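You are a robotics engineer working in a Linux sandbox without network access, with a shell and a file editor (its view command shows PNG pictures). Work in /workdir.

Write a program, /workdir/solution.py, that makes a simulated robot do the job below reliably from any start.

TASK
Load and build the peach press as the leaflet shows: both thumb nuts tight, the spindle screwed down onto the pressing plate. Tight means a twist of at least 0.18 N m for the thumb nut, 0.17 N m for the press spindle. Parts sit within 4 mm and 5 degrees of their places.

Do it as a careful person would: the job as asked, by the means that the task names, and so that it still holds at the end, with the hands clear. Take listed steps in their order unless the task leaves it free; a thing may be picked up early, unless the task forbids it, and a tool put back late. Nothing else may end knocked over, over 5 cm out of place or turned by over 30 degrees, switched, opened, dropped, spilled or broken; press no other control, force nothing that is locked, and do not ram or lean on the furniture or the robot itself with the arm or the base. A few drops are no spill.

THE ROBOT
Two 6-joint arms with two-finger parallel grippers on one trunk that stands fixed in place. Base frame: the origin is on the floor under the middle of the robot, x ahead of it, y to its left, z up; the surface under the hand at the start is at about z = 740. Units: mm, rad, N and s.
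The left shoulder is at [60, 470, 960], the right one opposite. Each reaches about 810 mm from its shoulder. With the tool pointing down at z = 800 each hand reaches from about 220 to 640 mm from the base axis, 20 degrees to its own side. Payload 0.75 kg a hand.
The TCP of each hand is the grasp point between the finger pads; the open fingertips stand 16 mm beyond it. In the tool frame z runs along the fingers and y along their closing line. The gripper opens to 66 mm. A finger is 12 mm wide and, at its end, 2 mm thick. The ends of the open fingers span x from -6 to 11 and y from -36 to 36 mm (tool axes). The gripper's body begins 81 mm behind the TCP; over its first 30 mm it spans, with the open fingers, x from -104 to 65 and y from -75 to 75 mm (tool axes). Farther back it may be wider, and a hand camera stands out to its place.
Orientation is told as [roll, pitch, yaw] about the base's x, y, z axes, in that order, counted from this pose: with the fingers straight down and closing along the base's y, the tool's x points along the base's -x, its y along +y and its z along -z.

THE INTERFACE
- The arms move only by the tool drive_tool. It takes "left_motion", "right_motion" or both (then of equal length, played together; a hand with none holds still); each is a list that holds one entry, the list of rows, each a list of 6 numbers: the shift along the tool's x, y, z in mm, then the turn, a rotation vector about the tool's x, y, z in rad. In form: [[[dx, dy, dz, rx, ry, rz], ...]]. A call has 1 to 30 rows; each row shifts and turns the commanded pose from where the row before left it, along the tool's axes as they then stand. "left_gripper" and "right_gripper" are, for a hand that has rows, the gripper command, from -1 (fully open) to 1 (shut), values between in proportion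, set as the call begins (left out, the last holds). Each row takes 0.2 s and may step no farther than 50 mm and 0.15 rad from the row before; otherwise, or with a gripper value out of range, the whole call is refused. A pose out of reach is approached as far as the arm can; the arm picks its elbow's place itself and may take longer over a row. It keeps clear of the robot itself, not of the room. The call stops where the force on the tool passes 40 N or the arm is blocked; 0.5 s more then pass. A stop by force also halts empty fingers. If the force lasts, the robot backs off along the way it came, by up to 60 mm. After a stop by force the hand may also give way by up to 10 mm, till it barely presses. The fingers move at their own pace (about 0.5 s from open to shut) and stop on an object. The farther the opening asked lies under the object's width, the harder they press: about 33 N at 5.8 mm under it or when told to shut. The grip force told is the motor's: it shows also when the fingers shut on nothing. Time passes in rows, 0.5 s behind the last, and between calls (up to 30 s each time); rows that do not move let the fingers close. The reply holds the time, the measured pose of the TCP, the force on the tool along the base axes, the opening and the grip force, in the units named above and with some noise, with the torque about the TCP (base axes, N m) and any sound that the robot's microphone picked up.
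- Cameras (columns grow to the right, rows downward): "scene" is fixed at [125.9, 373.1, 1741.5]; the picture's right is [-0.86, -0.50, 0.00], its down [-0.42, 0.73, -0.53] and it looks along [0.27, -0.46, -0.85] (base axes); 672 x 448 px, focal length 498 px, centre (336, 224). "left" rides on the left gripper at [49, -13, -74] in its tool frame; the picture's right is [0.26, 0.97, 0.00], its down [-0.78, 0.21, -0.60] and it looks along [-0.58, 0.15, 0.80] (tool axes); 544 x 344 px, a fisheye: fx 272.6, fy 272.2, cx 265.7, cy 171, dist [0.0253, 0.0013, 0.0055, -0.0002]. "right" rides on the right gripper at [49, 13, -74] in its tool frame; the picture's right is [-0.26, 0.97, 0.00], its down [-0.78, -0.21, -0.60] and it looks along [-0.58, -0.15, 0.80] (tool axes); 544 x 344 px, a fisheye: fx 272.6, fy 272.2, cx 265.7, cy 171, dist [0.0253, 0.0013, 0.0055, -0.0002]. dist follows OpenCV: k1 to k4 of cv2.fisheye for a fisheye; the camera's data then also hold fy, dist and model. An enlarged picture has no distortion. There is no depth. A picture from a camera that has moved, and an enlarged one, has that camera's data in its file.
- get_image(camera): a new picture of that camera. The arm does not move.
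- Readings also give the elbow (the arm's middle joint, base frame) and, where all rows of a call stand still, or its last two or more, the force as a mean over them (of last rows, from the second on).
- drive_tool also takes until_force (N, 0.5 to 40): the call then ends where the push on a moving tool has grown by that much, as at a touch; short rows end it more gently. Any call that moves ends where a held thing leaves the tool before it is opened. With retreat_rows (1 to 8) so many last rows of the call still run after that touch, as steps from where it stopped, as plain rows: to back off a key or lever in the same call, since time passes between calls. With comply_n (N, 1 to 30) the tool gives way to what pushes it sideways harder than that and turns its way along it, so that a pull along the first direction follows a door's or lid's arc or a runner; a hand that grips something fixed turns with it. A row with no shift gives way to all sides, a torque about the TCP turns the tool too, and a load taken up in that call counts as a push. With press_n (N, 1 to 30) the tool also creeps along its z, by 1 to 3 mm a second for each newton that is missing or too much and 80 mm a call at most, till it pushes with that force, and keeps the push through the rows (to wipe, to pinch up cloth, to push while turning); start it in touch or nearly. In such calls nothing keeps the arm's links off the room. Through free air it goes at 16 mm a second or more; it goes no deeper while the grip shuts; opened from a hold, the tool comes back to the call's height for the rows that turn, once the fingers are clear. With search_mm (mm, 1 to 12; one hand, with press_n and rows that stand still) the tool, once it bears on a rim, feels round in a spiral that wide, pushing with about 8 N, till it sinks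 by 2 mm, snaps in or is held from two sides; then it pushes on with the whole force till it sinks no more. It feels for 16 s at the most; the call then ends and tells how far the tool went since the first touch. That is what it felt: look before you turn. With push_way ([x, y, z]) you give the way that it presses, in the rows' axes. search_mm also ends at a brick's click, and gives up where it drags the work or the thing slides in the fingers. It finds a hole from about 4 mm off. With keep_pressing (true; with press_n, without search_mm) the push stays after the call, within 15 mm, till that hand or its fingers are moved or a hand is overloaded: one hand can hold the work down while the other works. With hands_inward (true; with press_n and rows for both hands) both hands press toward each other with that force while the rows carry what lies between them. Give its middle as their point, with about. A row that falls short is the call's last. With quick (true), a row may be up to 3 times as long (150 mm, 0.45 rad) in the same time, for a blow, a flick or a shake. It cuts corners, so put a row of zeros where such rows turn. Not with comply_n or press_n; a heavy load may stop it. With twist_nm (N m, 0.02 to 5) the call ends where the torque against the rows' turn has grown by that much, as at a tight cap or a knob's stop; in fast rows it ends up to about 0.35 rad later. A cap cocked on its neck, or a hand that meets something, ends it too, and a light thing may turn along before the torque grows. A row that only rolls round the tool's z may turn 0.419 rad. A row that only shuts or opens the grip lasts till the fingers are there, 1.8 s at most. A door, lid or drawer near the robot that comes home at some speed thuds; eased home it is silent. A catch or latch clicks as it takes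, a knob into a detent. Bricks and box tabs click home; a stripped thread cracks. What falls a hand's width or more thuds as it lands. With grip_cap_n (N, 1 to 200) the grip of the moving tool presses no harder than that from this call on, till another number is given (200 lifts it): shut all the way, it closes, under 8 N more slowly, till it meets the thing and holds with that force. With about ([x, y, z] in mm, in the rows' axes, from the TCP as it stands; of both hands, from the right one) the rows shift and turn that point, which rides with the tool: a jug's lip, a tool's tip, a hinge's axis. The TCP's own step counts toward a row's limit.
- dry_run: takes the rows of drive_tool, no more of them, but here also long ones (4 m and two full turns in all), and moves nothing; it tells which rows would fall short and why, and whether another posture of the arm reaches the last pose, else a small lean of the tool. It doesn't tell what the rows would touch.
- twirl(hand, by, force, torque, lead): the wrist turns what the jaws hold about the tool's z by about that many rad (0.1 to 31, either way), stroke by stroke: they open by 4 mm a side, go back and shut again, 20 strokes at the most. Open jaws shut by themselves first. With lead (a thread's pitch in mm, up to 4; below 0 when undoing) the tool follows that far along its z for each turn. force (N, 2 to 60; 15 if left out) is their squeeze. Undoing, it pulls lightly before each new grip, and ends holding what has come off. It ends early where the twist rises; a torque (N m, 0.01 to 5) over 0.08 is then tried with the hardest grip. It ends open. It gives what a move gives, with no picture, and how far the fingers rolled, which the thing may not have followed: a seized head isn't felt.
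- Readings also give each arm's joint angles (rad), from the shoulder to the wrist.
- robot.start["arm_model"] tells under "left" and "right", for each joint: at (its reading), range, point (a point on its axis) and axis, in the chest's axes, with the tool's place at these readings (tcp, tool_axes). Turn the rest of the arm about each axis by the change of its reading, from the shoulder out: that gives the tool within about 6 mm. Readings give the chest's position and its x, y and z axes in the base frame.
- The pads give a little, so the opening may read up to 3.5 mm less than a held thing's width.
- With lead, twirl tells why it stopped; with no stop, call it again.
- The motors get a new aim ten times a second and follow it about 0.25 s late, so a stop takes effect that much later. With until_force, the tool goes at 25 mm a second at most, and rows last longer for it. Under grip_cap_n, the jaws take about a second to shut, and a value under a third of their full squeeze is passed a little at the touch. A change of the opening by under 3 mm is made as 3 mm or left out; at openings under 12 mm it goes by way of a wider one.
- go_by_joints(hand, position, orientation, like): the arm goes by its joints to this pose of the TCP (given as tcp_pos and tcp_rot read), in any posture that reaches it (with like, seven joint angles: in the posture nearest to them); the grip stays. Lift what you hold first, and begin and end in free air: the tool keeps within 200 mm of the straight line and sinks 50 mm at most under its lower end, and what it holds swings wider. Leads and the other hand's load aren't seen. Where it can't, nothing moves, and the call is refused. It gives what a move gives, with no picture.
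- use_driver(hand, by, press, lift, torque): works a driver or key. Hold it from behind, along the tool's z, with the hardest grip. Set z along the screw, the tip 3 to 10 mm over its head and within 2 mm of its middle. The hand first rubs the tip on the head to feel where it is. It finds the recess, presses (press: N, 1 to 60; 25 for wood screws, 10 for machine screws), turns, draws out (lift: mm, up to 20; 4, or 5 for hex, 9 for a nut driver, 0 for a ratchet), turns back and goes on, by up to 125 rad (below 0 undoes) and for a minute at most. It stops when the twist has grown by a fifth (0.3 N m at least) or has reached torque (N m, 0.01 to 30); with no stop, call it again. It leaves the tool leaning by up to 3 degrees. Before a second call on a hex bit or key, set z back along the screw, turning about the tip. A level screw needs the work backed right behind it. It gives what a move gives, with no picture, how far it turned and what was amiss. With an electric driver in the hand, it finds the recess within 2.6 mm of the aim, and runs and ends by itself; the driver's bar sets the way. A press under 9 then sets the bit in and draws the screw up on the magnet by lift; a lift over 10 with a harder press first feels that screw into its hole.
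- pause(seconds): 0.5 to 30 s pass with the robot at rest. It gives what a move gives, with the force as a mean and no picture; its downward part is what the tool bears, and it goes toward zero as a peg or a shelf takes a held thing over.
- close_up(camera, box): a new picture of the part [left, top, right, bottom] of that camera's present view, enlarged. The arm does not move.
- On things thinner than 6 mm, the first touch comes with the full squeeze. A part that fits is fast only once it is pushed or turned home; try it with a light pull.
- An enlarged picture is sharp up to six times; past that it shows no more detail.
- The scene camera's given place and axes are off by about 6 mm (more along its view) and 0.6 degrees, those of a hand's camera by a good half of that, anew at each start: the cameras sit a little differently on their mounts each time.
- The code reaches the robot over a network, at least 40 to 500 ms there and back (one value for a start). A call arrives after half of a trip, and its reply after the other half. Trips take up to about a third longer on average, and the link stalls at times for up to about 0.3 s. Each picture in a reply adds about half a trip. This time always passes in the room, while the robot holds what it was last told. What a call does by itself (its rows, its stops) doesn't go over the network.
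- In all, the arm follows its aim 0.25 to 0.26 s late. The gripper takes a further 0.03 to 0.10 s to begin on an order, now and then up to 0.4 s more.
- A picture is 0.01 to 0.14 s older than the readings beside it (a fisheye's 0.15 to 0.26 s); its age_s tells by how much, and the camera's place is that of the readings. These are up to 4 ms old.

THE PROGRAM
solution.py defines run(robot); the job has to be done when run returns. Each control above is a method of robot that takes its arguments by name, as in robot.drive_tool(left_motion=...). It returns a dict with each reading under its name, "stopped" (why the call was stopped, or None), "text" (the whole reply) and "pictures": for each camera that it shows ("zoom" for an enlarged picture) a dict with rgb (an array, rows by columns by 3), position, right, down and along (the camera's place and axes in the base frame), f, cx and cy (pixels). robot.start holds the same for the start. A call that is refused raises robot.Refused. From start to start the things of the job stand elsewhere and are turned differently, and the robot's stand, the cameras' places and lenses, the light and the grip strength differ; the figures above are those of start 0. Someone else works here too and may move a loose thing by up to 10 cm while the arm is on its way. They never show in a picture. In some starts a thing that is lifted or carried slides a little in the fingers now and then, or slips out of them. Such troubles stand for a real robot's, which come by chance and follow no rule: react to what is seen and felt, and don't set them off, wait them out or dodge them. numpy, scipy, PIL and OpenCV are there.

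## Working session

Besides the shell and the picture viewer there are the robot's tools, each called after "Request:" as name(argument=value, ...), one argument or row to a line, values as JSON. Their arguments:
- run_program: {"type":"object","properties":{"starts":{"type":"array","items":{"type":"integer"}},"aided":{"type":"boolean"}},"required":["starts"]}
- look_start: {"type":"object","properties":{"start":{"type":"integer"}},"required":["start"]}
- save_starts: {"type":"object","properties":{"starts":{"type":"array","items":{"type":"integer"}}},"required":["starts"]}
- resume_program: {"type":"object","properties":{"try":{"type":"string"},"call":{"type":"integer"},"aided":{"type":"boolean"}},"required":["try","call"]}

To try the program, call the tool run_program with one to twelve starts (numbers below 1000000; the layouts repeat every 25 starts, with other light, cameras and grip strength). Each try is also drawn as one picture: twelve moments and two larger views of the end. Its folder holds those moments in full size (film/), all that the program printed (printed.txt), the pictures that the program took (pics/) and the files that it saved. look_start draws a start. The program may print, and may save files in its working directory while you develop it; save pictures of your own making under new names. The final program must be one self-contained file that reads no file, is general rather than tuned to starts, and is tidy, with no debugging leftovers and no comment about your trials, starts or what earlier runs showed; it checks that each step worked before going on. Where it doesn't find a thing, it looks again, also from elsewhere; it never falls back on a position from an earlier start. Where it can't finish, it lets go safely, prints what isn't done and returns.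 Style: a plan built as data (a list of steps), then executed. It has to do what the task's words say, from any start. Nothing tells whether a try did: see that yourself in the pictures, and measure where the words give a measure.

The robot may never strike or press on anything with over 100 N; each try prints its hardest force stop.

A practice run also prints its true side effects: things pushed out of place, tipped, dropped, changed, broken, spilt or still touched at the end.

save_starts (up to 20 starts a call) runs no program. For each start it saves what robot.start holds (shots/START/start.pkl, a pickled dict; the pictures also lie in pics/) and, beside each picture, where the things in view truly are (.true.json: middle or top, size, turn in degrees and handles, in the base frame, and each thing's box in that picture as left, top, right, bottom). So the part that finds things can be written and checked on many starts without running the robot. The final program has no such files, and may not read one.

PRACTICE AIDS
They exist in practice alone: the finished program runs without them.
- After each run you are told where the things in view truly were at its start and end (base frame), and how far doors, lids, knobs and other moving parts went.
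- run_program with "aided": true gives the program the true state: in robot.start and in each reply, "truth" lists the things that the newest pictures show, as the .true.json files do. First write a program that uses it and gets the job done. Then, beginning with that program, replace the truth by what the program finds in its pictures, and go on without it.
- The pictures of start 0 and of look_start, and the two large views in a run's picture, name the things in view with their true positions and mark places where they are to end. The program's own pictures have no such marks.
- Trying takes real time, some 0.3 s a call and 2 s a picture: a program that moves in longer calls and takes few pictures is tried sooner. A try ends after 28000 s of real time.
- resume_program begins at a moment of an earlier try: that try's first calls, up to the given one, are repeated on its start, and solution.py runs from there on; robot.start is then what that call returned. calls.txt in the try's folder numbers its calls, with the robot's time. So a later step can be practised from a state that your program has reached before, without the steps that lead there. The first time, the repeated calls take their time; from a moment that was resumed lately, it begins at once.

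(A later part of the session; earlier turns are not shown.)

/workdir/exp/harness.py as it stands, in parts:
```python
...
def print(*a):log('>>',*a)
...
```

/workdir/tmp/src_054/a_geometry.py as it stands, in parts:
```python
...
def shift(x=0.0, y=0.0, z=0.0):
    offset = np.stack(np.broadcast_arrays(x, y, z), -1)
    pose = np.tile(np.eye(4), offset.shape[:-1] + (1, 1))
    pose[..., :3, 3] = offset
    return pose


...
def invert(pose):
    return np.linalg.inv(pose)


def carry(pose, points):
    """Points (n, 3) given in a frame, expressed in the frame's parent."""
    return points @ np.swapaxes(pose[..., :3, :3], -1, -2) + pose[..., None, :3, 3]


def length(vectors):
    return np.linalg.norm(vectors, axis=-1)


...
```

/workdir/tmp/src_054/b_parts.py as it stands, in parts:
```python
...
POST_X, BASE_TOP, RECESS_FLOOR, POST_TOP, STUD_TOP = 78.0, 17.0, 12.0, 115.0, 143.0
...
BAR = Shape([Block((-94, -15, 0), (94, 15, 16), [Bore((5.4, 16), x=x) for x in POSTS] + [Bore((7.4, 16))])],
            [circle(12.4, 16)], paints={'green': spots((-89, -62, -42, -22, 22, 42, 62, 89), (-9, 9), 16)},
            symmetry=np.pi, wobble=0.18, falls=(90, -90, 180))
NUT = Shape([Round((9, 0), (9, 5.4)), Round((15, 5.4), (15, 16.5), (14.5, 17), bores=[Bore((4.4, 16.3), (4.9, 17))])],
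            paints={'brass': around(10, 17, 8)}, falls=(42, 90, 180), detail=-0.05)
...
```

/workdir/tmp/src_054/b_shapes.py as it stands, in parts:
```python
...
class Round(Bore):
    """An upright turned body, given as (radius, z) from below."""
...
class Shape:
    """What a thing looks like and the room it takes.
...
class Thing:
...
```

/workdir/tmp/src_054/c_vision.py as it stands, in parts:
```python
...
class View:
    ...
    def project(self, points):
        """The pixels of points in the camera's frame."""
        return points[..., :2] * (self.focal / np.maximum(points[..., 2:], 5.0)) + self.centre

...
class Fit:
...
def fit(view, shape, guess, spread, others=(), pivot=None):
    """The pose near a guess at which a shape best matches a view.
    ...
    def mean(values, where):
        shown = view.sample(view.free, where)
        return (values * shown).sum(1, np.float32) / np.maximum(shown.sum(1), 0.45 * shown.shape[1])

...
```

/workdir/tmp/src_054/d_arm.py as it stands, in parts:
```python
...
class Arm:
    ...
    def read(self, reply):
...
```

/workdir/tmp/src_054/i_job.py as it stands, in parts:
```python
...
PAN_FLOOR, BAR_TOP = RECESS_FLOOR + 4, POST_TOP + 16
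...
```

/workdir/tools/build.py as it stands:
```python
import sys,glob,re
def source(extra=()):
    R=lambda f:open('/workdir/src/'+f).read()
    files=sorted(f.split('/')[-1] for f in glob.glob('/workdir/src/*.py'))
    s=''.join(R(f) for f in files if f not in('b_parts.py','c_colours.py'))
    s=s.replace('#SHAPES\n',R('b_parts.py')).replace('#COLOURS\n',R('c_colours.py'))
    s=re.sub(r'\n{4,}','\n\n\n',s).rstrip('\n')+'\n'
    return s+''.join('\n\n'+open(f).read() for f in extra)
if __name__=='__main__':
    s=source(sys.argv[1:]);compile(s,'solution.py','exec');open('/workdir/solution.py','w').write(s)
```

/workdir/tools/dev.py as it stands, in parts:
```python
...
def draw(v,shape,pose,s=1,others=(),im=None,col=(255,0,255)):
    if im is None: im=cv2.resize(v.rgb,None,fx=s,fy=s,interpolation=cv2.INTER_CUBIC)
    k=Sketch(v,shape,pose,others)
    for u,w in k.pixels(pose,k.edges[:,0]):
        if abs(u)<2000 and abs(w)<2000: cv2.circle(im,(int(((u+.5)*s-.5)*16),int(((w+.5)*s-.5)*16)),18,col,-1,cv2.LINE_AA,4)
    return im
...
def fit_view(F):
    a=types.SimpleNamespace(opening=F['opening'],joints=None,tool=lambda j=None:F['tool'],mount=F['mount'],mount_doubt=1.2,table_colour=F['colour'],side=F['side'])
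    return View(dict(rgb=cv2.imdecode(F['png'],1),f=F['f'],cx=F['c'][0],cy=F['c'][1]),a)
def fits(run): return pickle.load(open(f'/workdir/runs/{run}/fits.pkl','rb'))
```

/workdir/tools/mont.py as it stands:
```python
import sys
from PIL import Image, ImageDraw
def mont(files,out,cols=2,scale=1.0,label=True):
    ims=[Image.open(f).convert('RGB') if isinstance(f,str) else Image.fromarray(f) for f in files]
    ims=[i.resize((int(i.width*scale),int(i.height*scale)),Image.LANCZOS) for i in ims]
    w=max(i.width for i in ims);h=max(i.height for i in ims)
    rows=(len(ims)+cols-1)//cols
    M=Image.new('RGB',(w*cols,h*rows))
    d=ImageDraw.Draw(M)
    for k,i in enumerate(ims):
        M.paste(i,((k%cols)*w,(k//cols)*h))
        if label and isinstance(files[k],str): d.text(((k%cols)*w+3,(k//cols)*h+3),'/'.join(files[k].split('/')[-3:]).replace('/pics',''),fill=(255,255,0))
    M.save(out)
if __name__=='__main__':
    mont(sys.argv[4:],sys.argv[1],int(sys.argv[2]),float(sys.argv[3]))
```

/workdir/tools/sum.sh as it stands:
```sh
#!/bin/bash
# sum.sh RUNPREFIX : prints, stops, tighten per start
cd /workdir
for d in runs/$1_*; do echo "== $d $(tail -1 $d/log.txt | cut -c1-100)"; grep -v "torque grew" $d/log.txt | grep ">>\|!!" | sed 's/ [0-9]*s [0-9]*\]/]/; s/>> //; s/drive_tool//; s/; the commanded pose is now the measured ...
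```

Request:
run_program(
  starts=[25,52,28,29,30,31,32,43],
  aided=true,
)

```text
start 25: the program ran to its end; ended at 1558 s after 1093 calls; force stops 0; side effects: none; picture: runs/054_start25/film.png
truly, at the start (base frame, mm): press base middle [418.0, -176.0, 811.0], turned 6.0 degrees; juice pan middle [427.0, 89.0, 753.0], turned -103.0 degrees; drain plate middle [681.0, 151.0, 764.0], turned -122.0 degrees; press sleeve middle [486.0, 281.0, 773.0], turned 105.0 degrees; peach ring middle [375.0, -426.0, 752.0], turned -87.0 degrees; divider plate middle [725.0, 224.0, 762.0], turned -122.0 degrees; peach ring middle [379.0, -502.0, 752.0], turned -87.0 degrees; pressing plate middle [636.0, 79.0, 779.0], turned -122.0 degrees; cross bar middle [523.0, -391.0, 752.0], turned 16.0 degrees; thumb nut middle [657.0, -182.0, 748.0], turned 39.0 degrees; thumb nut middle [508.0, -296.0, 748.0], turned 1.0 degrees; press spindle middle [729.0, -533.0, 756.0], turned 26.0 degrees; fruit dish middle [377.0, -464.0, 744.0], turned -87.0 degrees; spindle rest middle [593.0, -490.0, 760.0], turned -95.0 degrees; leaflet middle [817.0, -213.0, 873.0], turned -91.0 degrees
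truly, at the end (base frame, mm): press base middle [396.0, -104.0, 811.0], turned -23.0 degrees; juice pan middle [395.0, -104.0, 765.0], turned -63.0 degrees; drain plate middle [395.0, -104.0, 760.0], turned -117.0 degrees; press sleeve middle [396.0, -104.0, 789.0], turned -90.0 degrees; peach ring middle [395.0, -105.0, 772.0], turned -3.0 degrees; divider plate middle [395.0, -104.0, 782.0], turned -171.0 degrees; peach ring middle [395.0, -104.0, 793.0], turned -98.0 degrees; pressing plate middle [397.0, -105.0, 820.0], turned -169.0 degrees; cross bar middle [396.0, -103.0, 863.0], turned -23.0 degrees; thumb nut middle [468.0, -135.0, 879.0], turned -41.0 degrees; thumb nut middle [324.0, -73.0, 879.0], turned 5.0 degrees; press spindle middle [396.0, -103.0, 879.0], turned -158.0 degrees; fruit dish middle [377.0, -464.0, 744.0], turned -87.0 degrees; spindle rest middle [593.0, -490.0, 760.0], turned -95.0 degrees

start 52: the program ran to its end; ended at 1451 s after 974 calls; force stops 0; side effects: none; picture: runs/054_start52/film.png
truly, at the start (base frame, mm): press base middle [379.0, -16.0, 811.0], turned 135.0 degrees; juice pan middle [249.0, 397.0, 753.0], turned -165.0 degrees; drain plate middle [566.0, 297.0, 764.0], turned -66.0 degrees; press sleeve middle [402.0, 361.0, 773.0], turned -64.0 degrees; peach ring middle [301.0, -212.0, 752.0], turned -106.0 degrees; divider plate middle [531.0, 374.0, 762.0], turned -66.0 degrees; peach ring middle [280.0, -285.0, 752.0], turned -106.0 degrees; pressing plate middle [601.0, 219.0, 779.0], turned -66.0 degrees; cross bar middle [564.0, -2.0, 748.0], turned 69.0 degrees; thumb nut middle [395.0, -460.0, 748.0], turned 73.0 degrees; thumb nut middle [596.0, -243.0, 748.0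], turned 31.0 degrees; press spindle middle [423.0, -357.0, 756.0], turned 98.0 degrees; spindle rest middle [507.0, -310.0, 760.0], turned -90.0 degrees; fruit dish middle [291.0, -249.0, 744.0], turned -106.0 degrees; plate board middle [566.0, 297.0, 750.0], turned -66.0 degrees
truly, at the end (base frame, mm): press base middle [318.0, -39.0, 811.0], turned 156.0 degrees; juice pan middle [318.0, -38.0, 765.0], turned -142.0 degrees; press sleeve middle [318.0, -39.0, 789.0], turned 146.0 degrees; peach ring middle [317.0, -37.0, 793.0], turned -132.0 degrees; divider plate middle [318.0, -39.0, 782.0], turned 130.0 degrees; peach ring middle [318.0, -39.0, 772.0], turned -147.0 degrees; pressing plate middle [318.0, -38.0, 820.0], turned -120.0 degrees; cross bar middle [318.0, -38.0, 863.0], turned 156.0 degrees; thumb nut middle [247.0, -7.0, 879.0], turned -149.0 degrees; thumb nut middle [389.0, -71.0, 879.0], turned 62.0 degrees; press spindle middle [318.0, -38.0, 879.0], turned 171.0 degrees; spindle rest middle [507.0, -310.0, 760.0], turned -90.0 degrees; fruit dish middle [291.0, -249.0, 744.0], turned -106.0 degrees; plate board middle [566.0, 297.0, 750.0], turned -66.0 degrees

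start 28: the program ran to its end; ended at 1792 s after 1031 calls; force stops 0; side effects: none; picture: runs/054_start28/film.png
truly, at the start (base frame, mm): press base middle [375.0, -105.0, 811.0], turned -73.0 degrees; juice pan middle [347.0, 135.0, 753.0], turned -53.0 degrees; drain plate middle [541.0, 257.0, 764.0], turned -106.0 degrees; press sleeve middle [328.0, 329.0, 773.0], turned 61.0 degrees; peach ring middle [260.0, -309.0, 752.0], turned -57.0 degrees; divider plate middle [565.0, 339.0, 762.0], turned -106.0 degrees; peach ring middle [302.0, -373.0, 752.0], turned -57.0 degrees; pressing plate middle [517.0, 176.0, 779.0], turned -106.0 degrees; cross bar middle [584.0, -100.0, 748.0], turned -83.0 degrees; thumb nut middle [669.0, -239.0, 748.0], turned -50.0 degrees; thumb nut middle [238.0, -40.0, 748.0], turned 82.0 degrees; press spindle middle [449.0, -286.0, 756.0], turned 102.0 degrees; spindle rest middle [507.0, -360.0, 760.0], turned -90.0 degrees; fruit dish middle [281.0, -341.0, 744.0], turned -57.0 degrees; plate board middle [541.0, 257.0, 750.0], turned -106.0 degrees; leaflet middle [740.0, 46.0, 873.0], turned -93.0 degrees
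truly, at the end (base frame, mm): press base middle [375.0, -105.0, 811.0], turned -73.0 degrees; juice pan middle [376.0, -105.0, 765.0], turned -119.0 degrees; drain plate middle [376.0, -104.0, 760.0], turned -75.0 degrees; press sleeve middle [375.0, -104.0, 789.0], turned -89.0 degrees; peach ring middle [375.0, -106.0, 772.0], turned -45.0 degrees; divider plate middle [376.0, -105.0, 782.0], turned 75.0 degrees; peach ring middle [375.0, -107.0, 793.0], turned 35.0 degrees; pressing plate middle [375.0, -105.0, 820.0], turned -72.0 degrees; cross bar middle [376.0, -104.0, 863.0], turned -74.0 degrees; thumb nut middle [397.0, -179.0, 879.0], turned 174.0 degrees; thumb nut middle [353.0, -30.0, 879.0], turned -35.0 degrees; press spindle middle [376.0, -104.0, 879.0], turned -154.0 degrees; spindle rest middle [507.0, -360.0, 760.0], turned -90.0 degrees; fruit dish middle [281.0, -341.0, 744.0], turned -57.0 degrees; plate board middle [541.0, 257.0, 750.0], turned -107.0 degrees

start 29: the program ran to its end; ended at 1640 s after 1036 calls; force stops 0; side effects: none; picture: runs/054_start29/film.png
truly, at the start (base frame, mm): press base middle [467.0, -108.0, 811.0], turned 178.0 degrees; juice pan middle [307.0, 330.0, 753.0], turned 11.0 degrees; drain plate middle [493.0, 275.0, 764.0], turned -72.0 degrees; press sleeve middle [358.0, 85.0, 773.0], turned -165.0 degrees; peach ring middle [277.0, -364.0, 752.0], turned -96.0 degrees; divider plate middle [467.0, 356.0, 762.0], turned -72.0 degrees; peach ring middle [269.0, -440.0, 752.0], turned -96.0 degrees; pressing plate middle [520.0, 194.0, 779.0], turned -72.0 degrees; cross bar middle [605.0, -364.0, 763.0], turned -123.0 degrees; thumb nut middle [265.0, -232.0, 748.0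], turned -10.0 degrees; thumb nut middle [449.0, -355.0, 748.0], turned -141.0 degrees; press spindle middle [398.0, -516.0, 756.0], turned -175.0 degrees; spindle rest middle [581.0, -361.0, 760.0], turned -73.0 degrees; fruit dish middle [273.0, -402.0, 744.0], turned -96.0 degrees; plate board middle [493.0, 275.0, 750.0], turned -72.0 degrees; leaflet middle [745.0, 15.0, 873.0], turned -94.0 degrees
truly, at the end (base frame, mm): press base middle [343.0, -86.0, 811.0], turned 173.0 degrees; juice pan middle [342.0, -86.0, 765.0], turned 104.0 degrees; press sleeve middle [342.0, -85.0, 789.0], turned -156.0 degrees; peach ring middle [344.0, -87.0, 772.0], turned -103.0 degrees; divider plate middle [344.0, -86.0, 782.0], turned 1.0 degrees; pressing plate middle [344.0, -86.0, 820.0], turned -90.0 degrees; cross bar middle [343.0, -87.0, 863.0], turned 173.0 degrees; thumb nut middle [266.0, -76.0, 879.0], turned 34.0 degrees; thumb nut middle [420.0, -96.0, 879.0], turned -114.0 degrees; press spindle middle [343.0, -87.0, 879.0], turned -132.0 degrees; fruit dish middle [273.0, -402.0, 744.0], turned -96.0 degrees; spindle rest middle [580.0, -361.0, 760.0], turned -73.0 degrees; plate board middle [493.0, 275.0, 750.0], turned -72.0 degrees

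start 30: the program ran to its end; ended at 1335 s after 930 calls; force stops 0; side effects: none; picture: runs/054_start30/film.png
truly, at the start (base frame, mm): press base middle [355.0, -33.0, 811.0], turned 40.0 degrees; juice pan middle [307.0, 171.0, 753.0], turned -99.0 degrees; drain plate middle [503.0, 281.0, 764.0], turned -99.0 degrees; press sleeve middle [326.0, 341.0, 773.0], turned -24.0 degrees; peach ring middle [318.0, -326.0, 752.0], turned -125.0 degrees; divider plate middle [516.0, 365.0, 762.0], turned -99.0 degrees; peach ring middle [275.0, -389.0, 752.0], turned -125.0 degrees; pressing plate middle [489.0, 197.0, 779.0], turned -99.0 degrees; cross bar middle [420.0, -260.0, 748.0], turned -96.0 degrees; thumb nut middle [418.0, -408.0, 748.0], turned 101.0 degrees; thumb nut middle [561.0, -22.0, 748.0], turned 170.0 degrees; press spindle middle [657.0, -333.0, 756.0], turned 176.0 degrees; fruit dish middle [296.0, -358.0, 744.0], turned -125.0 degrees; spindle rest middle [507.0, -310.0, 760.0], turned -90.0 degrees; plate board middle [503.0, 281.0, 750.0], turned -99.0 degrees; leaflet middle [713.0, 75.0, 873.0], turned -91.0 degrees
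truly, at the end (base frame, mm): press base middle [307.0, -106.0, 811.0], turned 50.0 degrees; juice pan middle [306.0, -106.0, 765.0], turned 134.0 degrees; drain plate middle [306.0, -107.0, 760.0], turned -67.0 degrees; press sleeve middle [305.0, -106.0, 789.0], turned 57.0 degrees; peach ring middle [307.0, -107.0, 793.0], turned -72.0 degrees; pressing plate middle [306.0, -106.0, 820.0], turned -157.0 degrees; cross bar middle [306.0, -106.0, 863.0], turned -130.0 degrees; thumb nut middle [357.0, -46.0, 879.0], turned 123.0 degrees; thumb nut middle [257.0, -167.0, 879.0], turned 15.0 degrees; press spindle middle [306.0, -106.0, 879.0], turned -42.0 degrees; fruit dish middle [296.0, -356.0, 744.0], turned -126.0 degrees; spindle rest middle [507.0, -310.0, 760.0], turned -90.0 degrees; plate board middle [503.0, 281.0, 750.0], turned -99.0 degrees

start 31: the program ran to its end; ended at 1857 s after 1106 calls; force stops 0; side effects: none; picture: runs/054_start31/film.png
truly, at the start (base frame, mm): press base middle [511.0, 11.0, 811.0], turned 83.0 degrees; juice pan middle [417.0, 201.0, 753.0], turned -80.0 degrees; drain plate middle [574.0, 281.0, 764.0], turned -107.0 degrees; press sleeve middle [421.0, 443.0, 773.0], turned 161.0 degrees; peach ring middle [314.0, -225.0, 752.0], turned -84.0 degrees; divider plate middle [599.0, 363.0, 762.0], turned -107.0 degrees; peach ring middle [322.0, -300.0, 752.0], turned -84.0 degrees; pressing plate middle [548.0, 200.0, 779.0], turned -107.0 degrees; cross bar middle [501.0, -279.0, 752.0], turned 124.0 degrees; thumb nut middle [740.0, -401.0, 748.0], turned 16.0 degrees; thumb nut middle [446.0, -476.0, 748.0], turned 153.0 degrees; press spindle middle [358.0, -404.0, 756.0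], turned 178.0 degrees; fruit dish middle [318.0, -262.0, 744.0], turned -84.0 degrees; spindle rest middle [563.0, -351.0, 760.0], turned -92.0 degrees; plate board middle [574.0, 281.0, 750.0], turned -107.0 degrees; leaflet middle [742.0, -87.0, 873.0], turned -94.0 degrees
truly, at the end (base frame, mm): press base middle [358.0, -72.0, 811.0], turned -15.0 degrees; juice pan middle [358.0, -73.0, 765.0], turned 13.0 degrees; drain plate middle [358.0, -73.0, 760.0], turned 131.0 degrees; press sleeve middle [358.0, -72.0, 789.0], turned -28.0 degrees; peach ring middle [358.0, -73.0, 772.0], turned -145.0 degrees; divider plate middle [358.0, -73.0, 782.0], turned -121.0 degrees; peach ring middle [359.0, -75.0, 793.0], turned -112.0 degrees; pressing plate middle [357.0, -72.0, 820.0], turned -138.0 degrees; cross bar middle [358.0, -71.0, 863.0], turned 165.0 degrees; thumb nut middle [282.0, -51.0, 879.0], turned -33.0 degrees; thumb nut middle [433.0, -93.0, 879.0], turned 172.0 degrees; press spindle middle [358.0, -71.0, 879.0], turned 175.0 degrees; spindle rest middle [563.0, -351.0, 760.0], turned -92.0 degrees; fruit dish middle [318.0, -262.0, 744.0], turned -84.0 degrees; plate board middle [574.0, 281.0, 750.0], turned -107.0 degrees

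start 32: the program ran to its end; ended at 1546 s after 1126 calls; force stops 0; side effects: none; picture: runs/054_start32/film.png
truly, at the start (base frame, mm): press base middle [437.0, -96.0, 811.0], turned 173.0 degrees; juice pan middle [399.0, 158.0, 753.0], turned 126.0 degrees; drain plate middle [617.0, 167.0, 764.0], turned -68.0 degrees; press sleeve middle [420.0, 294.0, 773.0], turned 109.0 degrees; peach ring middle [460.0, -254.0, 752.0], turned -90.0 degrees; divider plate middle [586.0, 246.0, 762.0], turned -68.0 degrees; peach ring middle [461.0, -330.0, 752.0], turned -90.0 degrees; pressing plate middle [649.0, 88.0, 779.0], turned -68.0 degrees; cross bar middle [701.0, -293.0, 748.0], turned 83.0 degrees; thumb nut middle [347.0, -264.0, 748.0], turned 49.0 degrees; thumb nut middle [739.0, -421.0, 748.0], turned -82.0 degrees; press spindle middle [572.0, -459.0, 756.0], turned 95.0 degrees; fruit dish middle [461.0, -292.0, 744.0], turned -90.0 degrees; spindle rest middle [605.0, -344.0, 760.0], turned -82.0 degrees; plate board middle [617.0, 167.0, 750.0], turned -68.0 degrees
truly, at the end (base frame, mm): press base middle [392.0, -86.0, 811.0], turned 175.0 degrees; juice pan middle [392.0, -86.0, 765.0], turned 145.0 degrees; drain plate middle [392.0, -86.0, 760.0], turned -112.0 degrees; press sleeve middle [392.0, -85.0, 789.0], turned -115.0 degrees; peach ring middle [392.0, -86.0, 772.0], turned -109.0 degrees; divider plate middle [393.0, -86.0, 782.0], turned -87.0 degrees; peach ring middle [393.0, -88.0, 793.0], turned -67.0 degrees; pressing plate middle [392.0, -87.0, 820.0], turned -115.0 degrees; cross bar middle [391.0, -87.0, 863.0], turned -5.0 degrees; thumb nut middle [470.0, -93.0, 879.0], turned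 154.0 degrees; thumb nut middle [314.0, -80.0, 879.0], turned -151.0 degrees; press spindle middle [391.0, -87.0, 879.0], turned 162.0 degrees; fruit dish middle [461.0, -292.0, 744.0], turned -90.0 degrees; spindle rest middle [605.0, -344.0, 760.0], turned -82.0 degrees

start 43: the program ran to its end; ended at 1751 s after 1141 calls; force stops 0; side effects: none; picture: runs/054_start43/film.png
truly, at the start (base frame, mm): press base middle [635.0, -190.0, 811.0], turned -158.0 degrees; juice pan middle [370.0, -265.0, 753.0], turned -18.0 degrees; drain plate middle [519.0, 73.0, 764.0], turned -84.0 degrees; press sleeve middle [398.0, 265.0, 773.0], turned -144.0 degrees; peach ring middle [393.0, -414.0, 752.0], turned -92.0 degrees; divider plate middle [510.0, 157.0, 762.0], turned -84.0 degrees; peach ring middle [390.0, -489.0, 752.0], turned -92.0 degrees; pressing plate middle [528.0, -12.0, 779.0], turned -84.0 degrees; cross bar middle [503.0, -416.0, 748.0], turned -109.0 degrees; thumb nut middle [369.0, -121.0, 748.0], turned 146.0 degrees; thumb nut middle [667.0, -499.0, 748.0], turned 66.0 degrees; press spindle middle [385.0, -622.0, 756.0], turned -147.0 degrees; plate board middle [519.0, 73.0, 750.0], turned -84.0 degrees; fruit dish middle [391.0, -452.0, 744.0], turned -92.0 degrees; spindle rest middle [607.0, -460.0, 760.0], turned -90.0 degrees
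truly, at the end (base frame, mm): press base middle [433.0, -249.0, 811.0], turned -166.0 degrees; juice pan middle [434.0, -249.0, 765.0], turned -66.0 degrees; drain plate middle [433.0, -250.0, 760.0], turned -10.0 degrees; press sleeve middle [435.0, -250.0, 789.0], turned -128.0 degrees; peach ring middle [433.0, -250.0, 772.0], turned -92.0 degrees; divider plate middle [434.0, -250.0, 782.0], turned -112.0 degrees; pressing plate middle [435.0, -251.0, 820.0], turned -30.0 degrees; cross bar middle [434.0, -250.0, 863.0], turned -166.0 degrees; thumb nut middle [357.0, -268.0, 887.0], turned 97.0 degrees; thumb nut middle [509.0, -231.0, 879.0], turned 69.0 degrees; press spindle middle [385.0, -622.0, 756.0], turned -147.0 degrees; fruit dish middle [391.0, -452.0, 744.0], turned -92.0 degrees; spindle rest middle [607.0, -460.0, 760.0], turned -90.0 degrees
FAILED 11 Trouble('the second thumb nut could not be put in its place')
```

```bash
cd /workdir; tools/sum.sh 054 130
```

```text
== runs/054_start25 [1093 1558s 1856] == end
[482] pressing plate: no hold, trying again [506] pressing plate: no hold, trying again [779] first nut: tight at 0.34 N m [936] second nut: tight at 0.35 N m [1090] press spindle: tight at 0.34 N m 
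== runs/054_start28 [1031 1792s 2151] == end
[236] !!  ['stopped in row 1 (right hand): the held thing left the tool'] [236] first peach ring: the first peach ring slipped out of the fingers [238] first peach ring: looking for it again [718] first nut: tight at 0.38 N m [869] second nut: tight at 0.35 N m [1028] press spindle: tight at 0.34 N m 
== runs/054_start29 [1036 1640s 2118] == end
[396] press sleeve: it does not go down, trying again [712] first nut: tight at 0.36 N m [878] second nut: tight at 0.35 N m [1033] press spindle: tight at 0.36 N m 
== runs/054_start30 [930 1335s 1829] == end
[634] first nut: tight at 0.35 N m [776] second nut: tight at 0.35 N m [927] press spindle: tight at 0.33 N m 
== runs/054_start31 [1106 1857s 2204] == end
[721] first nut: tight at 0.39 N m [762] second nut: it does not go down, trying again [780] second nut: it does not go down, trying again [798] second nut: it does not go down, trying again [815] second nut: it does not go down, trying again [833] second nut: it does not go down, trying again [964] second nut: tight at 0.34 N m [1103] press spindle: tight at 0.34 N m 
== runs/054_start32 [1126 1546s 1973] == end
[115] juice pan: looking for it again [382] press sleeve: it does not go down, trying again [419] press sleeve: it does not go down, trying again [555] cross bar: no hold, trying again [774] first nut: tight at 0.36 N m [963] second nut: tight at 0.35 N m [1123] press spindle: tight at 0.34 N m 
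== runs/054_start43 
[478] !!  ['stopped in row 6 (right hand): the held thing left the tool'] [478] press sleeve: the press sleeve slipped out of the fingers [480] press sleeve: looking for it again [788] first nut: tight at 0.34 N m [831] second nut: it does not sit well, taking it up again [846] !!  ['stopped in row 6 (right hand): the held thing left the tool'] [846] second nut: the second nut slipped out of the fingers [848] second nut: looking for it again [871] !!  ['stopped in row 6 (right hand): the held thing left the tool'] [871] second nut: the second nut slipped out of the fingers [873] second nut: looking for it again [902] !!  ['stopped in row 5 (right hand): the held thing left the tool'] [902] second nut: the second nut slipped out of the fingers [904] second nut: looking for it again [931] !!  ['stopped in row 6 (right hand): the held thing left the tool'] [931] second nut: the second nut slipped out of the fingers [933] second nut: looking for it again [962] !!  ['stopped in row 6 (right hand): the held thing left the tool'] [962] second nut: the second nut slipped out of the fingers [964] second nut: looking for it again [993] !!  ['stopped in row 5 (right hand): the held thing left the tool'] [993] second nut: the second nut slipped out of the fingers [995] second nut: looking for it again [1020] !!  ['stopped in row 6 (right hand): the held thing left the tool'] [1020] second nut: the second nut slipped out of the fingers [1022] second nut: looking for it again [1047] !!  ['stopped in row 6 (right hand): the held thing left the tool'] [1047] second nut: the second nut slipped out of the fingers [1049] second nut: looking for it again [1072] !!  ['stopped in row 6 (right hand): the held thing left the tool'] [1072] second nut: the second nut slipped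 out of the fingers [1074] second nut: looking for it again [1099] !!  ['stopped in row 6 (right hand): the held thing left the tool'] [1099] second nut: the second nut slipped out of the fingers [1101] second nut: looking for it again [1128] !!  ['stopped in row 6 (right hand): the held thing left the tool'] [1128] second nut: the second nut slipped out of the fingers [1130] second nut: looking for it again 
== runs/054_start52 [974 1451s 1826] == end
[665] first nut: tight at 0.35 N m [807] second nut: tight at 0.34 N m [971] press spindle: tight at 0.36 N m 
```

```bash
cd /workdir; d=runs/054_start43; awk -F'[][ ]' '$2>=788 && $2<=872' $d/log.txt | cut -c1-160; echo; d=runs/054_start31; awk -F'[][ ]' '$2>=735 && $2<=860' $d/log.txt | cut -c1-150 | uniq -w 32
```

```text
[788 1212s 1247] >> first thumb nut: tight at 0.34 N m
[788 1212s 1247] == 11 second thumb nut, tight
[793 1220s 1251]   ~ look drain(433,-249,760,-11,0) sleeve(435,-250,789,-129,0)
[793 1220s 1252]   recheck NUT e0.82 p1.00 s1.00 moved [-0.1  0.   0.1] [-0.  0. -0.] truth [2.1 4.3 0.6]
[808 1238s 1260]   grip right 29.2 21.8 tilt 0 q [0.86, 0.7, 1.57, -0.05, 0.88, -0.1]
[812 1244s 1266]   measure_load NUT e0.83 p1.00 s0.71 moved [-0.4 -0.1 -0.2] [-0.1 -0.   0. ] truth [2.8 4.5 0.1]
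[812 1244s 1266]   measure_load NUT e0.84 p1.00 s0.71 moved [-0.4 -0.2 -0.1] [-0.2  0.   0. ] truth [2.7 4.4 0.2]
[815 1248s 1269]   measure PRESS e0.71 p0.75 s0.41 moved [-2.2  0.1  1.1] [ 0.6  0.8 -0.1] truth [3.4 3.5 4.3]
[826 1260s 1289]   ~ look drain(433,-249,760,-10,0) sleeve(435,-250,789,-128,0) pressing(435,-251,820,-30,0)
[826 1260s 1289]   measure_load NUT e0.80 p1.00 s0.71 moved [0.  0.1 0.2] [ 0.4 -0.1  0. ] truth [2.9 4.4 0.3]
[826 1260s 1289]   measure_load NUT e0.80 p1.00 s0.71 moved [0.  0.1 0.2] [ 0.4 -0.1  0. ] truth [2.9 4.4 0.3]
[831 1267s 1297]   measure PRESS e0.76 p0.74 s0.64 moved [ 1.6 -0.2  0.2] [0.6 0.5 0.1] truth [4.6 3.6 3.4]
[831 1267s 1298]   is_seated NUT e0.84 p1.00 s1.00 moved [-3.2  0.  -0.3] [-0.4 -0.  -0. ] truth [2.6 4.  0.6]
[831 1267s 1298] >> second thumb nut: it does not sit well, taking it up again
[835 1272s 1302]   recheck NUT e0.81 p1.00 s1.00 moved [ 0.3  0.2 -0.4] [-0. -0. -0.] truth [2.9 4.1 0.5]
[845 1285s 1309]   grip right 29.2 22.3 tilt 1 q [0.61, 0.14, 1.96, -0.04, 1.05, -0.08]
[846 1288s 1315] !! drive_tool ['stopped in row 6 (right hand): the held thing left the tool; the commanded pose is now the measured one']
[846 1288s 1315] >> second thumb nut: the second thumb nut slipped out of the fingers
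[848 1290s 1316] >> second thumb nut: looking for it again
[859 1308s 1333]   examine NUT e0.76 p1.00 s1.00 moved [-0.7 -0.7  2.1] [ 0.1  0.2 -0.6] truth [2.9 4.5 1.2]
[859 1308s 1333]   examine NUT e0.63 p1.00 s1.00 moved [11.   5.4  5.7] [ 2.5 -3.   0. ] truth [2.1 4.2 4.8]
[859 1308s 1334]   examine NUT e0.64 p1.00 s1.00 moved [ 1.2 -2.5  1.4] [-10.5  -3.4  -0.1] truth [6.5 5.8 3.2]
[859 1308s 1334]   examine NUT e0.62 p1.00 s1.00 moved [-3.7 -4.1  0.4] [-15.3  13.2  -0. ] truth [6.8 5.2 1.5]
[859 1308s 1334]   examine NUT e0.45 p1.00 s1.00 moved [-0.1 -4.6 -2.6] [-9.1 -0.9  0. ] truth [-11.   -1.8   2.2]
[859 1308s 1335]   examine NUT e0.16 p0.92 s1.00 moved [ 1.1 -1.4  1.3] [-4.6 -1.   0. ] truth [-2.8 -7.3  4.8]
[859 1308s 1335]   examine NUT e0.49 p1.00 s1.00 moved [-1.3  0.5 -3.6] [ 0.3 -4.  -0.4] truth [3.7 4.7 2.7]
[859 1308s 1335]   examine NUT e0.33 p1.00 s1.00 moved [ 9.8 -3.5 -3.1] [3.7 9.1 2.9] truth [4.7 5.2 2.3]
[859 1308s 1335]   examine NUT e0.74 p1.00 s1.00 moved [-0.1  1.7 -0.4] [ 0.  -0.3  0.1] truth [2.8 4.3 1.8]
[863 1316s 1340]   recheck NUT e0.81 p1.00 s1.00 moved [-0.  -0.2 -0.5] [0.1 0.4 0.1] truth [2.9 4.3 0.7]
[870 1326s 1346]   grip right 26.9 22.2 tilt 1 q [0.61, 0.16, 1.94, -0.04, 1.08, -0.08]
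[871 1329s 1351] !! drive_tool ['stopped in row 6 (right hand): the held thing left the tool; the commanded pose is now the measured one']
[871 1329s 1351] >> second thumb nut: the second thumb nut slipped out of the fingers

[740 1243s 1286]   grip right 28.1 32.6 tilt 35 q [0.19, 1.09, 0.9, -0.47, 0.62, -2.4]
[745 1255s 1296]   measure_load NUT e0.90 p1.00 s0.73 moved [ 0.3 -1.5  1.2] [-0.1 -0.5 -0.3] truth [-3.1  1.8  0.2]
[747 1257s 1299]   measure PRESS e0.72 p0.60 s0.57 moved [-0.7  0.6 -0.5] [-0.5  0.1  0.2] truth [-3.2  2.4  2.4]
[762 1276s 1329] >> second thumb nut: it does not go down, trying again
[766 1281s 1336]   ~ look drain(358,-73,760,131,0)
[766 1281s 1336]   measure_load NUT e0.89 p1.00 s0.71 moved [ 0.  -0.2  0.4] [-0.9 -1.5 -0. ] truth [-2.8  2.2  0.1]
[768 1283s 1339]   measure PRESS e0.71 p0.60 s0.57 moved [-0.3 -0.4 -0.9] [-0.6  0.2 -0.1] truth [-3.4  2.1  2.1]
[780 1299s 1364] >> second thumb nut: it does not go down, trying again
[784 1304s 1371]   measure_load NUT e0.91 p1.00 s0.71 moved [ 0.1 -0.2  0.1] [-0.6 -0.4  0. ] truth [-2.5  2.1  0.5]
[786 1306s 1374]   measure PRESS e0.69 p0.64 s0.56 moved [ 0.5  0.2 -0.9] [-0.6  0.1  0.1] truth [-2.9  2.2  2. ]
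[798 1323s 1402] >> second thumb nut: it does not go down, trying again
[802 1327s 1407]   measure_load NUT e0.91 p1.00 s0.71 moved [ 0. -0. -0.] [-0.2 -0.2  0. ] truth [-3.4  1.4  0.5]
[804 1330s 1411]   measure PRESS e0.71 p0.60 s0.57 moved [-0.1 -0.2 -0.9] [-0.6  0.2 -0.1] truth [-3.1  2.   2. ]
[815 1344s 1438] >> second thumb nut: it does not go down, trying again
[820 1350s 1447]   measure_load NUT e0.91 p1.00 s0.71 moved [-0.  -0.   0.1] [-0.1 -0.  -0. ] truth [-3.1  1.4  1.1]
[822 1353s 1450]   measure PRESS e0.70 p0.62 s0.55 moved [ 0.2  0.2 -0.7] [-0.5  0.1  0.2] truth [-2.9  2.2  2.3]
[833 1367s 1476] >> second thumb nut: it does not go down, trying again
[837 1371s 1484]   ~ look divider(358,-72,782,-121,0)
[837 1371s 1484]   measure_load NUT e0.86 p1.00 s0.71 moved [ 0.1 -0.  -0.1] [-0.2 -0.   0. ] truth [-2.9  1.2  0.5]
[839 1374s 1488]   measure PRESS e0.71 p0.59 s0.56 moved [-0.  -0.1 -0.7] [-0.6  0.1 -0.1] truth [-2.9  2.1  2.2]
[855 1392s 1519]   measure_load NUT e0.90 p1.00 s0.71 moved [-0.   0.  -0.1] [ 0. -0.  0.] truth [-2.6  1.6  0.6]
[860 1400s 1527]   measure PRESS e0.75 p0.62 s0.69 moved [-0.3 -0.1 -0.7] [-0.6  0.1 -0. ] truth [-3.3  2.2  2.2]
[860 1400s 1528]   is_seated NUT e0.79 p0.90 s1.00 moved [-0.  -1.6  0.9] [-0.1  0.1  0. ] truth [-2.9  1.3  0.3]
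```

```bash
cd /workdir && cat > tmp/t3.py <<'E'
exec(open('/workdir/tools/dev.py').read())
STUD=Shape([Round((4,BAR_TOP),(4,STUD_TOP-1),(3,STUD_TOP))])
SH={'first thumb nut':NUT,'second thumb nut':NUT,'cross bar':BAR}
ims=[];E=[]
for run in sorted(glob.glob('runs/05[14]_*')):
    run=run[5:];FS=fits(run)
    for i,F in enumerate(FS):
        if F['who']=='is_seated' and F['name']=='NUT' and FS[i-1]['who']=='measure':
            # reference: seated nut, moved along the sight to nominal height of the held nut when lowered
            j=max(k for k in range(i-1) if FS[k]['who']=='measure_load');held=FS[j]
            M=[G for G in FS[:j] if G['who']=='measure' and G['others'] and G['others'][0][0]=='NUT' and G['n']<held['n']][-1]
            x=POST_X*np.sign((invert(M['pose'])@F['pose'])[0,3]);p=M['pose']@shift(x)
            v=fit_view(M);nut=Thing('',NUT,M['others'][0][1])
            s=fit(v,STUD,p,[1.8,1.8,.6,.004,.004,0],[nut])
            top=lambda P:carry(P,np.array([[0,0,STUD_TOP-4.5]]))[0]
            ref=F['pose'][:3,3]
            a,b=top(p)-ref,top(s.pose)-ref;E.append((length(a[:2]),length(b[:2])))
            print(run[4:],M['n'],'press',a.round(1),'stud',b.round(1),f'e{s.edges:.2f} s{s.share:.2f}')
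            if run in('054_start43','054_start31','051_start8'):
                im=draw(v,STUD,p,2,[nut],col=(0,255,255));im=draw(v,STUD,s.pose,2,[nut],im);c=(v.project(carry(invert(v.pose),top(p)[None]))[0]*2).astype(int)
                ims.append(np.pad(im,((150,150),(150,150),(0,0)))[c[1]:c[1]+300,c[0]:c[0]+300])
print(np.mean(E,0),np.max(E,0))
cv2.imwrite('tmp/m.png',np.vstack([np.hstack(ims[:3]),np.hstack(ims[3:6])])[...,::-1])
E
python tmp/t3.py
```

```text
start1 749 press [-1.6 -0.5 -0.1] stud [-1.6 -0.5 -0.1] e0.00 s0.00
start1 937 press [ 0.  -0.2 -1.9] stud [ 0.3  0.3 -1.8] e0.57 s0.49
start11 675 press [-0.8  0.6  0.4] stud [-0.8  0.6  0.4] e0.00 s0.00
start11 831 press [-0.3  0.3  0.1] stud [-0.3  0.3  0.1] e0.00 s0.00
start12 524 press [-0.1 -0.7 -0.6] stud [-0.1 -0.7 -0.6] e0.00 s0.00
start12 688 press [-0.3  0.5  0. ] stud [-0.3  0.5  0. ] e0.00 s0.00
start15 588 press [-0. -0.  0.] stud [-0. -0.  0.] e0.00 s0.00
start15 748 press [ 0.1 -0.1 -1.4] stud [ 0.1 -0.1 -1.4] e0.00 s0.00
start17 654 press [-0.1  0.3 -1. ] stud [-0.1  0.3 -1. ] e0.00 s0.00
start17 796 press [-0.5 -0.  -1.2] stud [-0.3 -0.4 -1.2] e0.61 s0.81
start18 894 press [ 0.4 -0.  -0. ] stud [ 0.4 -0.  -0. ] e0.00 s0.00
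start18 1063 press [-0.3  0.2 -0.4] stud [-0.5  0.2 -0.4] e0.79 s1.00
start19 604 press [ 0.1 -0.4 -1.2] stud [ 0.1 -0.4 -1.2] e0.00 s0.00
start19 767 press [-0.3 -1.3  2.6] stud [-0.3 -1.3  2.6] e0.00 s0.00
start8 806 press [ 0.2 -0.5  0.5] stud [-0.5 -1.   0.4] e0.77 s1.00
start8 952 press [ 0.2 -1.6  1. ] stud [ 0.2 -1.6  1. ] e0.00 s0.00
start25 650 press [-0.8  0.   1. ] stud [-0.8  0.   1. ] e0.00 s0.00
start25 805 press [-0.6  0.5 -1. ] stud [ 0.2  0.1 -0.9] e0.67 s0.64
start28 593 press [ 1.5  0.2 -0.2] stud [ 1.5  0.2 -0.2] e0.00 s0.00
start28 750 press [0.2 0.1 0.9] stud [0.2 0.1 0.9] e0.00 s0.00
start29 567 press [-0.9 -0.1  0.4] stud [-0.9 -0.1  0.4] e0.00 s0.00
start29 737 press [-0.3  0.3 -0.5] stud [-0.3  0.3 -0.5] e0.00 s0.00
start30 490 press [-0.7 -0.5 -0.5] stud [-0.7 -0.5 -0.5] e0.00 s0.00
start30 662 press [-0.6 -0.6 -1.2] stud [-0.6 -0.6 -1.2] e0.00 s0.00
start31 603 press [ 0.4  1.  -0.7] stud [ 0.4  1.  -0.7] e0.00 s0.00
start31 839 press [ 1.2  1.3 -0.8] stud [ 1.2  1.3 -0.8] e0.00 s0.00
start32 639 press [ 0.2  0.  -0.5] stud [ 0.2  0.  -0.5] e0.00 s0.00
start32 806 press [-0.3  0.4  0.4] stud [-0.3  0.4  0.4] e0.00 s0.00
start43 657 press [ 1.5 -0.5 -0.4] stud [ 0.5  0.2 -0.4] e0.78 s1.00
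start43 815 press [ 2.3 -0.9  1.6] stud [-0.  -0.3  1.5] e0.69 s0.83
start52 544 press [ 0.5 -0.6  0.3] stud [ 0.5 -0.6  0.3] e0.00 s0.00
start52 689 press [ 0.5  0.3 -0.2] stud [ 0.2 -0.1 -0.2] e0.70 s1.00
[0.8  0.69] [2.45 1.73]
```

View /workdir/tmp/m.png

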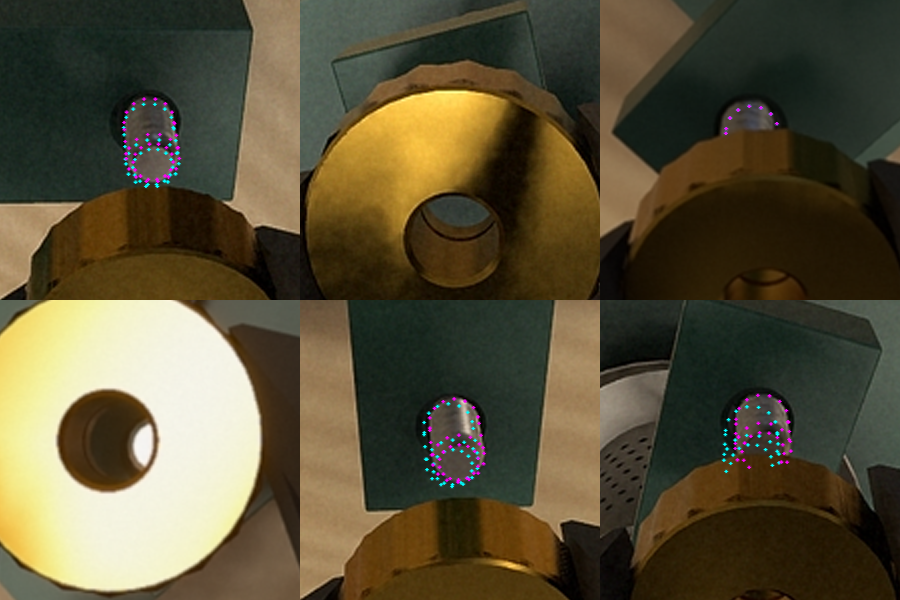

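```bash
cd /workdir && d=runs/054_start32; awk -F'[][ ]' '$2>=335 && $2<=450' $d/log.txt | cut -c1-170 | uniq -w 32 | sed 's/ [0-9]*s [0-9]*\]/]/'; awk '$1>=366 && $1<=383' $d/trace.txt | awk '{print $1,$4,$6,$7,$8,$16,$17,$18}' | sed 's/<.*<[a-z_]*//' | tr '\n' ';'; echo;echo; d=runs/054_start25; awk -F'[][ ]' '$2>=460 && $2<=530' $d/log.txt | cut -c1-150 | uniq -w 32| sed 's/ [0-9]*s [0-9]*\]/]/'; awk '$1>=470 && $1<=483' $d/trace.txt | awk '{print $1,$4,$6,$7,$8,$16,$17,$18,$20}' | sed 's/<.*<[a-z_]*//' | tr '\n' ';'
```

```text
[339]   recheck SLEEVE e0.84 p1.00 s0.91 moved [ 0.9  1.3 -0. ] [ 0.2 -0.3  0. ] truth [ 2.2 -5.  -0. ]
[348]   grip left 3.5 33.1 tilt 32 q [-0.52, 0.8, 1.3, -0.02, 1.62, -0.04]
[352]   ~ look sleeve(392,-84,852,-122,1)
[352]   measure_load SLEEVE e0.95 p1.00 s0.40 moved [0.3 0.1 0.8] [ 1.2  0.3 -0.7] truth [-2.9 -4.7 -0.6]
[352]   measure_load SLEEVE e0.94 p1.00 s0.41 moved [0.3 0.1 0.8] [ 1.2  0.3 -0.1] truth [-2.9 -4.7 -0.6]
[354]   measure PRESS e0.81 p0.67 s0.12 moved [-0.4  0.5 -0.4] [-0. -0.  0.] truth [-2.8 -5.   0.1]
[382] >> press sleeve: it does not go down, trying again
[387]   ~ look pan(391,-85,765,145,0) drain(391,-86,760,-111,0) sleeve(391,-86,839,-119,1) ring0(391,-88,772,-109,0) divider(392,-88,782,-87,0) ring1(390,-86,793
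[387]   measure_load SLEEVE e0.94 p1.00 s0.44 moved [-2.5  2.  -0.4] [1.2 1.4 0.6] truth [-2.7 -4.8 -1. ]
[387]   measure_load SLEEVE e0.94 p1.00 s0.44 moved [-2.5  2.  -0.4] [1.2 1.4 0.2] truth [-2.7 -4.8 -1. ]
[389]   ~ look sleeve(391,-86,838,-119,1)
[389]   measure PRESS e0.72 p0.67 s0.14 moved [-0.1  0.9  1. ] [-0.2 -0.2 -0.4] truth [-3.1 -3.9  1.5]
[419]   ~ look drain(391,-85,760,-111,0) sleeve(392,-85,793,-115,1) ring0(390,-85,772,-109,0) divider(391,-85,782,-86,0) ring1(391,-86,793,-66,0)
[419]   measure_load SLEEVE e0.93 p1.00 s0.39 moved [-0.5  0.3  0.3] [ 0.3  0.4 -0. ] truth [-1.7 -3.8 -0.9]
[419]   measure_load SLEEVE e0.96 p1.00 s0.34 moved [ 1.8  2.5 -1.9] [ 1.1 -2.1  0.2] truth [-3.5 -4.4 -3.1]
[419] >> press sleeve: it does not go down, trying again
[424]   ~ look sleeve(392,-83,860,-120,3) divider(392,-84,782,-86,0)
[424]   measure_load SLEEVE e0.90 p1.00 s0.45 moved [-2.4 -2.1  2. ] [-0.9  2.7 -0.7] truth [-2.6 -5.5 -0.2]
[426]   measure PRESS e0.69 p0.60 s0.13 moved [ 0.5 -0.2  0.6] [-0.2 -0.2 -0. ] truth [-2.6 -4.2  1.1]
366 settle [419.6, -68.5, 847.4] [4, -6, -1];367 settle [419.8, -68.7, 847.4] [1, 0, -1];368 settle [419.8, -69.0, 840.5] [-5, 6, -2];369 settle [420.5, -69.9, 841.1] [3, -3, -1];370 settle [420.5, -70.2, 841.2] [5, -6, -1];371 settle [420.1, -70.6, 840.5] [3, -4, 0];372 settle [420.5, -69.9, 838.9] [4, -5, 0];373 settle [419.7, -68.1, 834.6] [4, -6, 0];374 settle [420.3, -68.7, 831.9] [-2, 3, 1];375 settle [419.7, -69.2, 832.0] [-2, 4, -2];376 settle [419.4, -69.4, 831.9] [1, -1, 0];377 settle [421.0, -70.9, 831.9] [0, 0, 2];378 settle [421.3, -71.4, 831.7] [-1, 1, 6];379 settle [422.3, -71.6, 831.3] [6, -5, 11];380 settle [422.5, -71.4, 831.2] [-1, 2, 11];381 settle [422.1, -71.6, 831.1] [2, -3, 10];382 settle [421.9, -71.0, 831.3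] [8, -9, 13];383 follow [419.1, -69.3, 865.4] [0, 1, -6];

[462]   ~ look sleeve(396,-104,789,-90,0) divider(395,-104,782,-171,0) ring1(395,-104,793,-98,0)
[462]   measure PRESS e0.84 p0.73 s0.38 moved [-0.1  0.7 -0.2] [ 0.  -0.6 -0.3] truth [-1.2 -2.4  0.3]
[462]   is_seated SLEEVE e0.88 p1.00 s0.81 moved [-0.3 -0.3 -0.3] [-0.3 -0.7 -0. ] truth [-0.3 -2.5 -0.5]
[462] == 8 pressing plate into the sleeve
[466]   recheck PRESSER e0.89 p0.92 s1.00 moved [-1.1  0.7  1.5] [ 0.1  0.  -0. ] truth [-0.3 -1.8 -0. ]
[482] >> pressing plate: no hold, trying again
[490]   recheck PRESSER e0.89 p0.94 s1.00 moved [-0.   0.2  1.6] [ 0. -0. -0.] truth [-0.2 -2.   0.1]
[506] >> pressing plate: no hold, trying again
[514]   recheck PRESSER e0.89 p0.92 s1.00 moved [-0.1  0.6  1.4] [ 0.1 -0.  -0. ] truth [-0.2 -1.9 -0.1]
470 settle [618.1, 82.1, 809.7] [9, -5, 0] 39.6;471 settle [618.2, 82.4, 809.6] [2, -1, 0] 39.6;472 settle [620.0, 81.4, 801.7] [-10, 6, 0] 39.6;473 settle [619.8, 80.1, 795.6] [-7, 5, 0] 39.6;474 settle [622.3, 79.6, 798.0] [0, 0, -1] 39.6;475 settle [623.8, 78.2, 791.2] [2, -1, -1] 39.6;476 settle [625.9, 75.8, 788.8] [-6, 4, 1] 39.6;477 settle [625.9, 75.7, 789.0] [-4, 3, 1] 39.6;478 settle [625.4, 75.3, 791.7] [-10, 6, -1] 39.6;479 settle [626.7, 74.3, 793.9] [-10, 7, 0] 39.6;480 settle [627.0, 74.0, 793.7] [7, -4, 1] 39.6;481 settle [625.6, 75.5, 789.3] [9, -5, -1] 39.6;482 settle [625.2, 75.9, 788.9] [-4, 3, -1] 39.6;483 grip [625.3, 75.9, 789.1] [-4, 2, -1] 39.6;
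```

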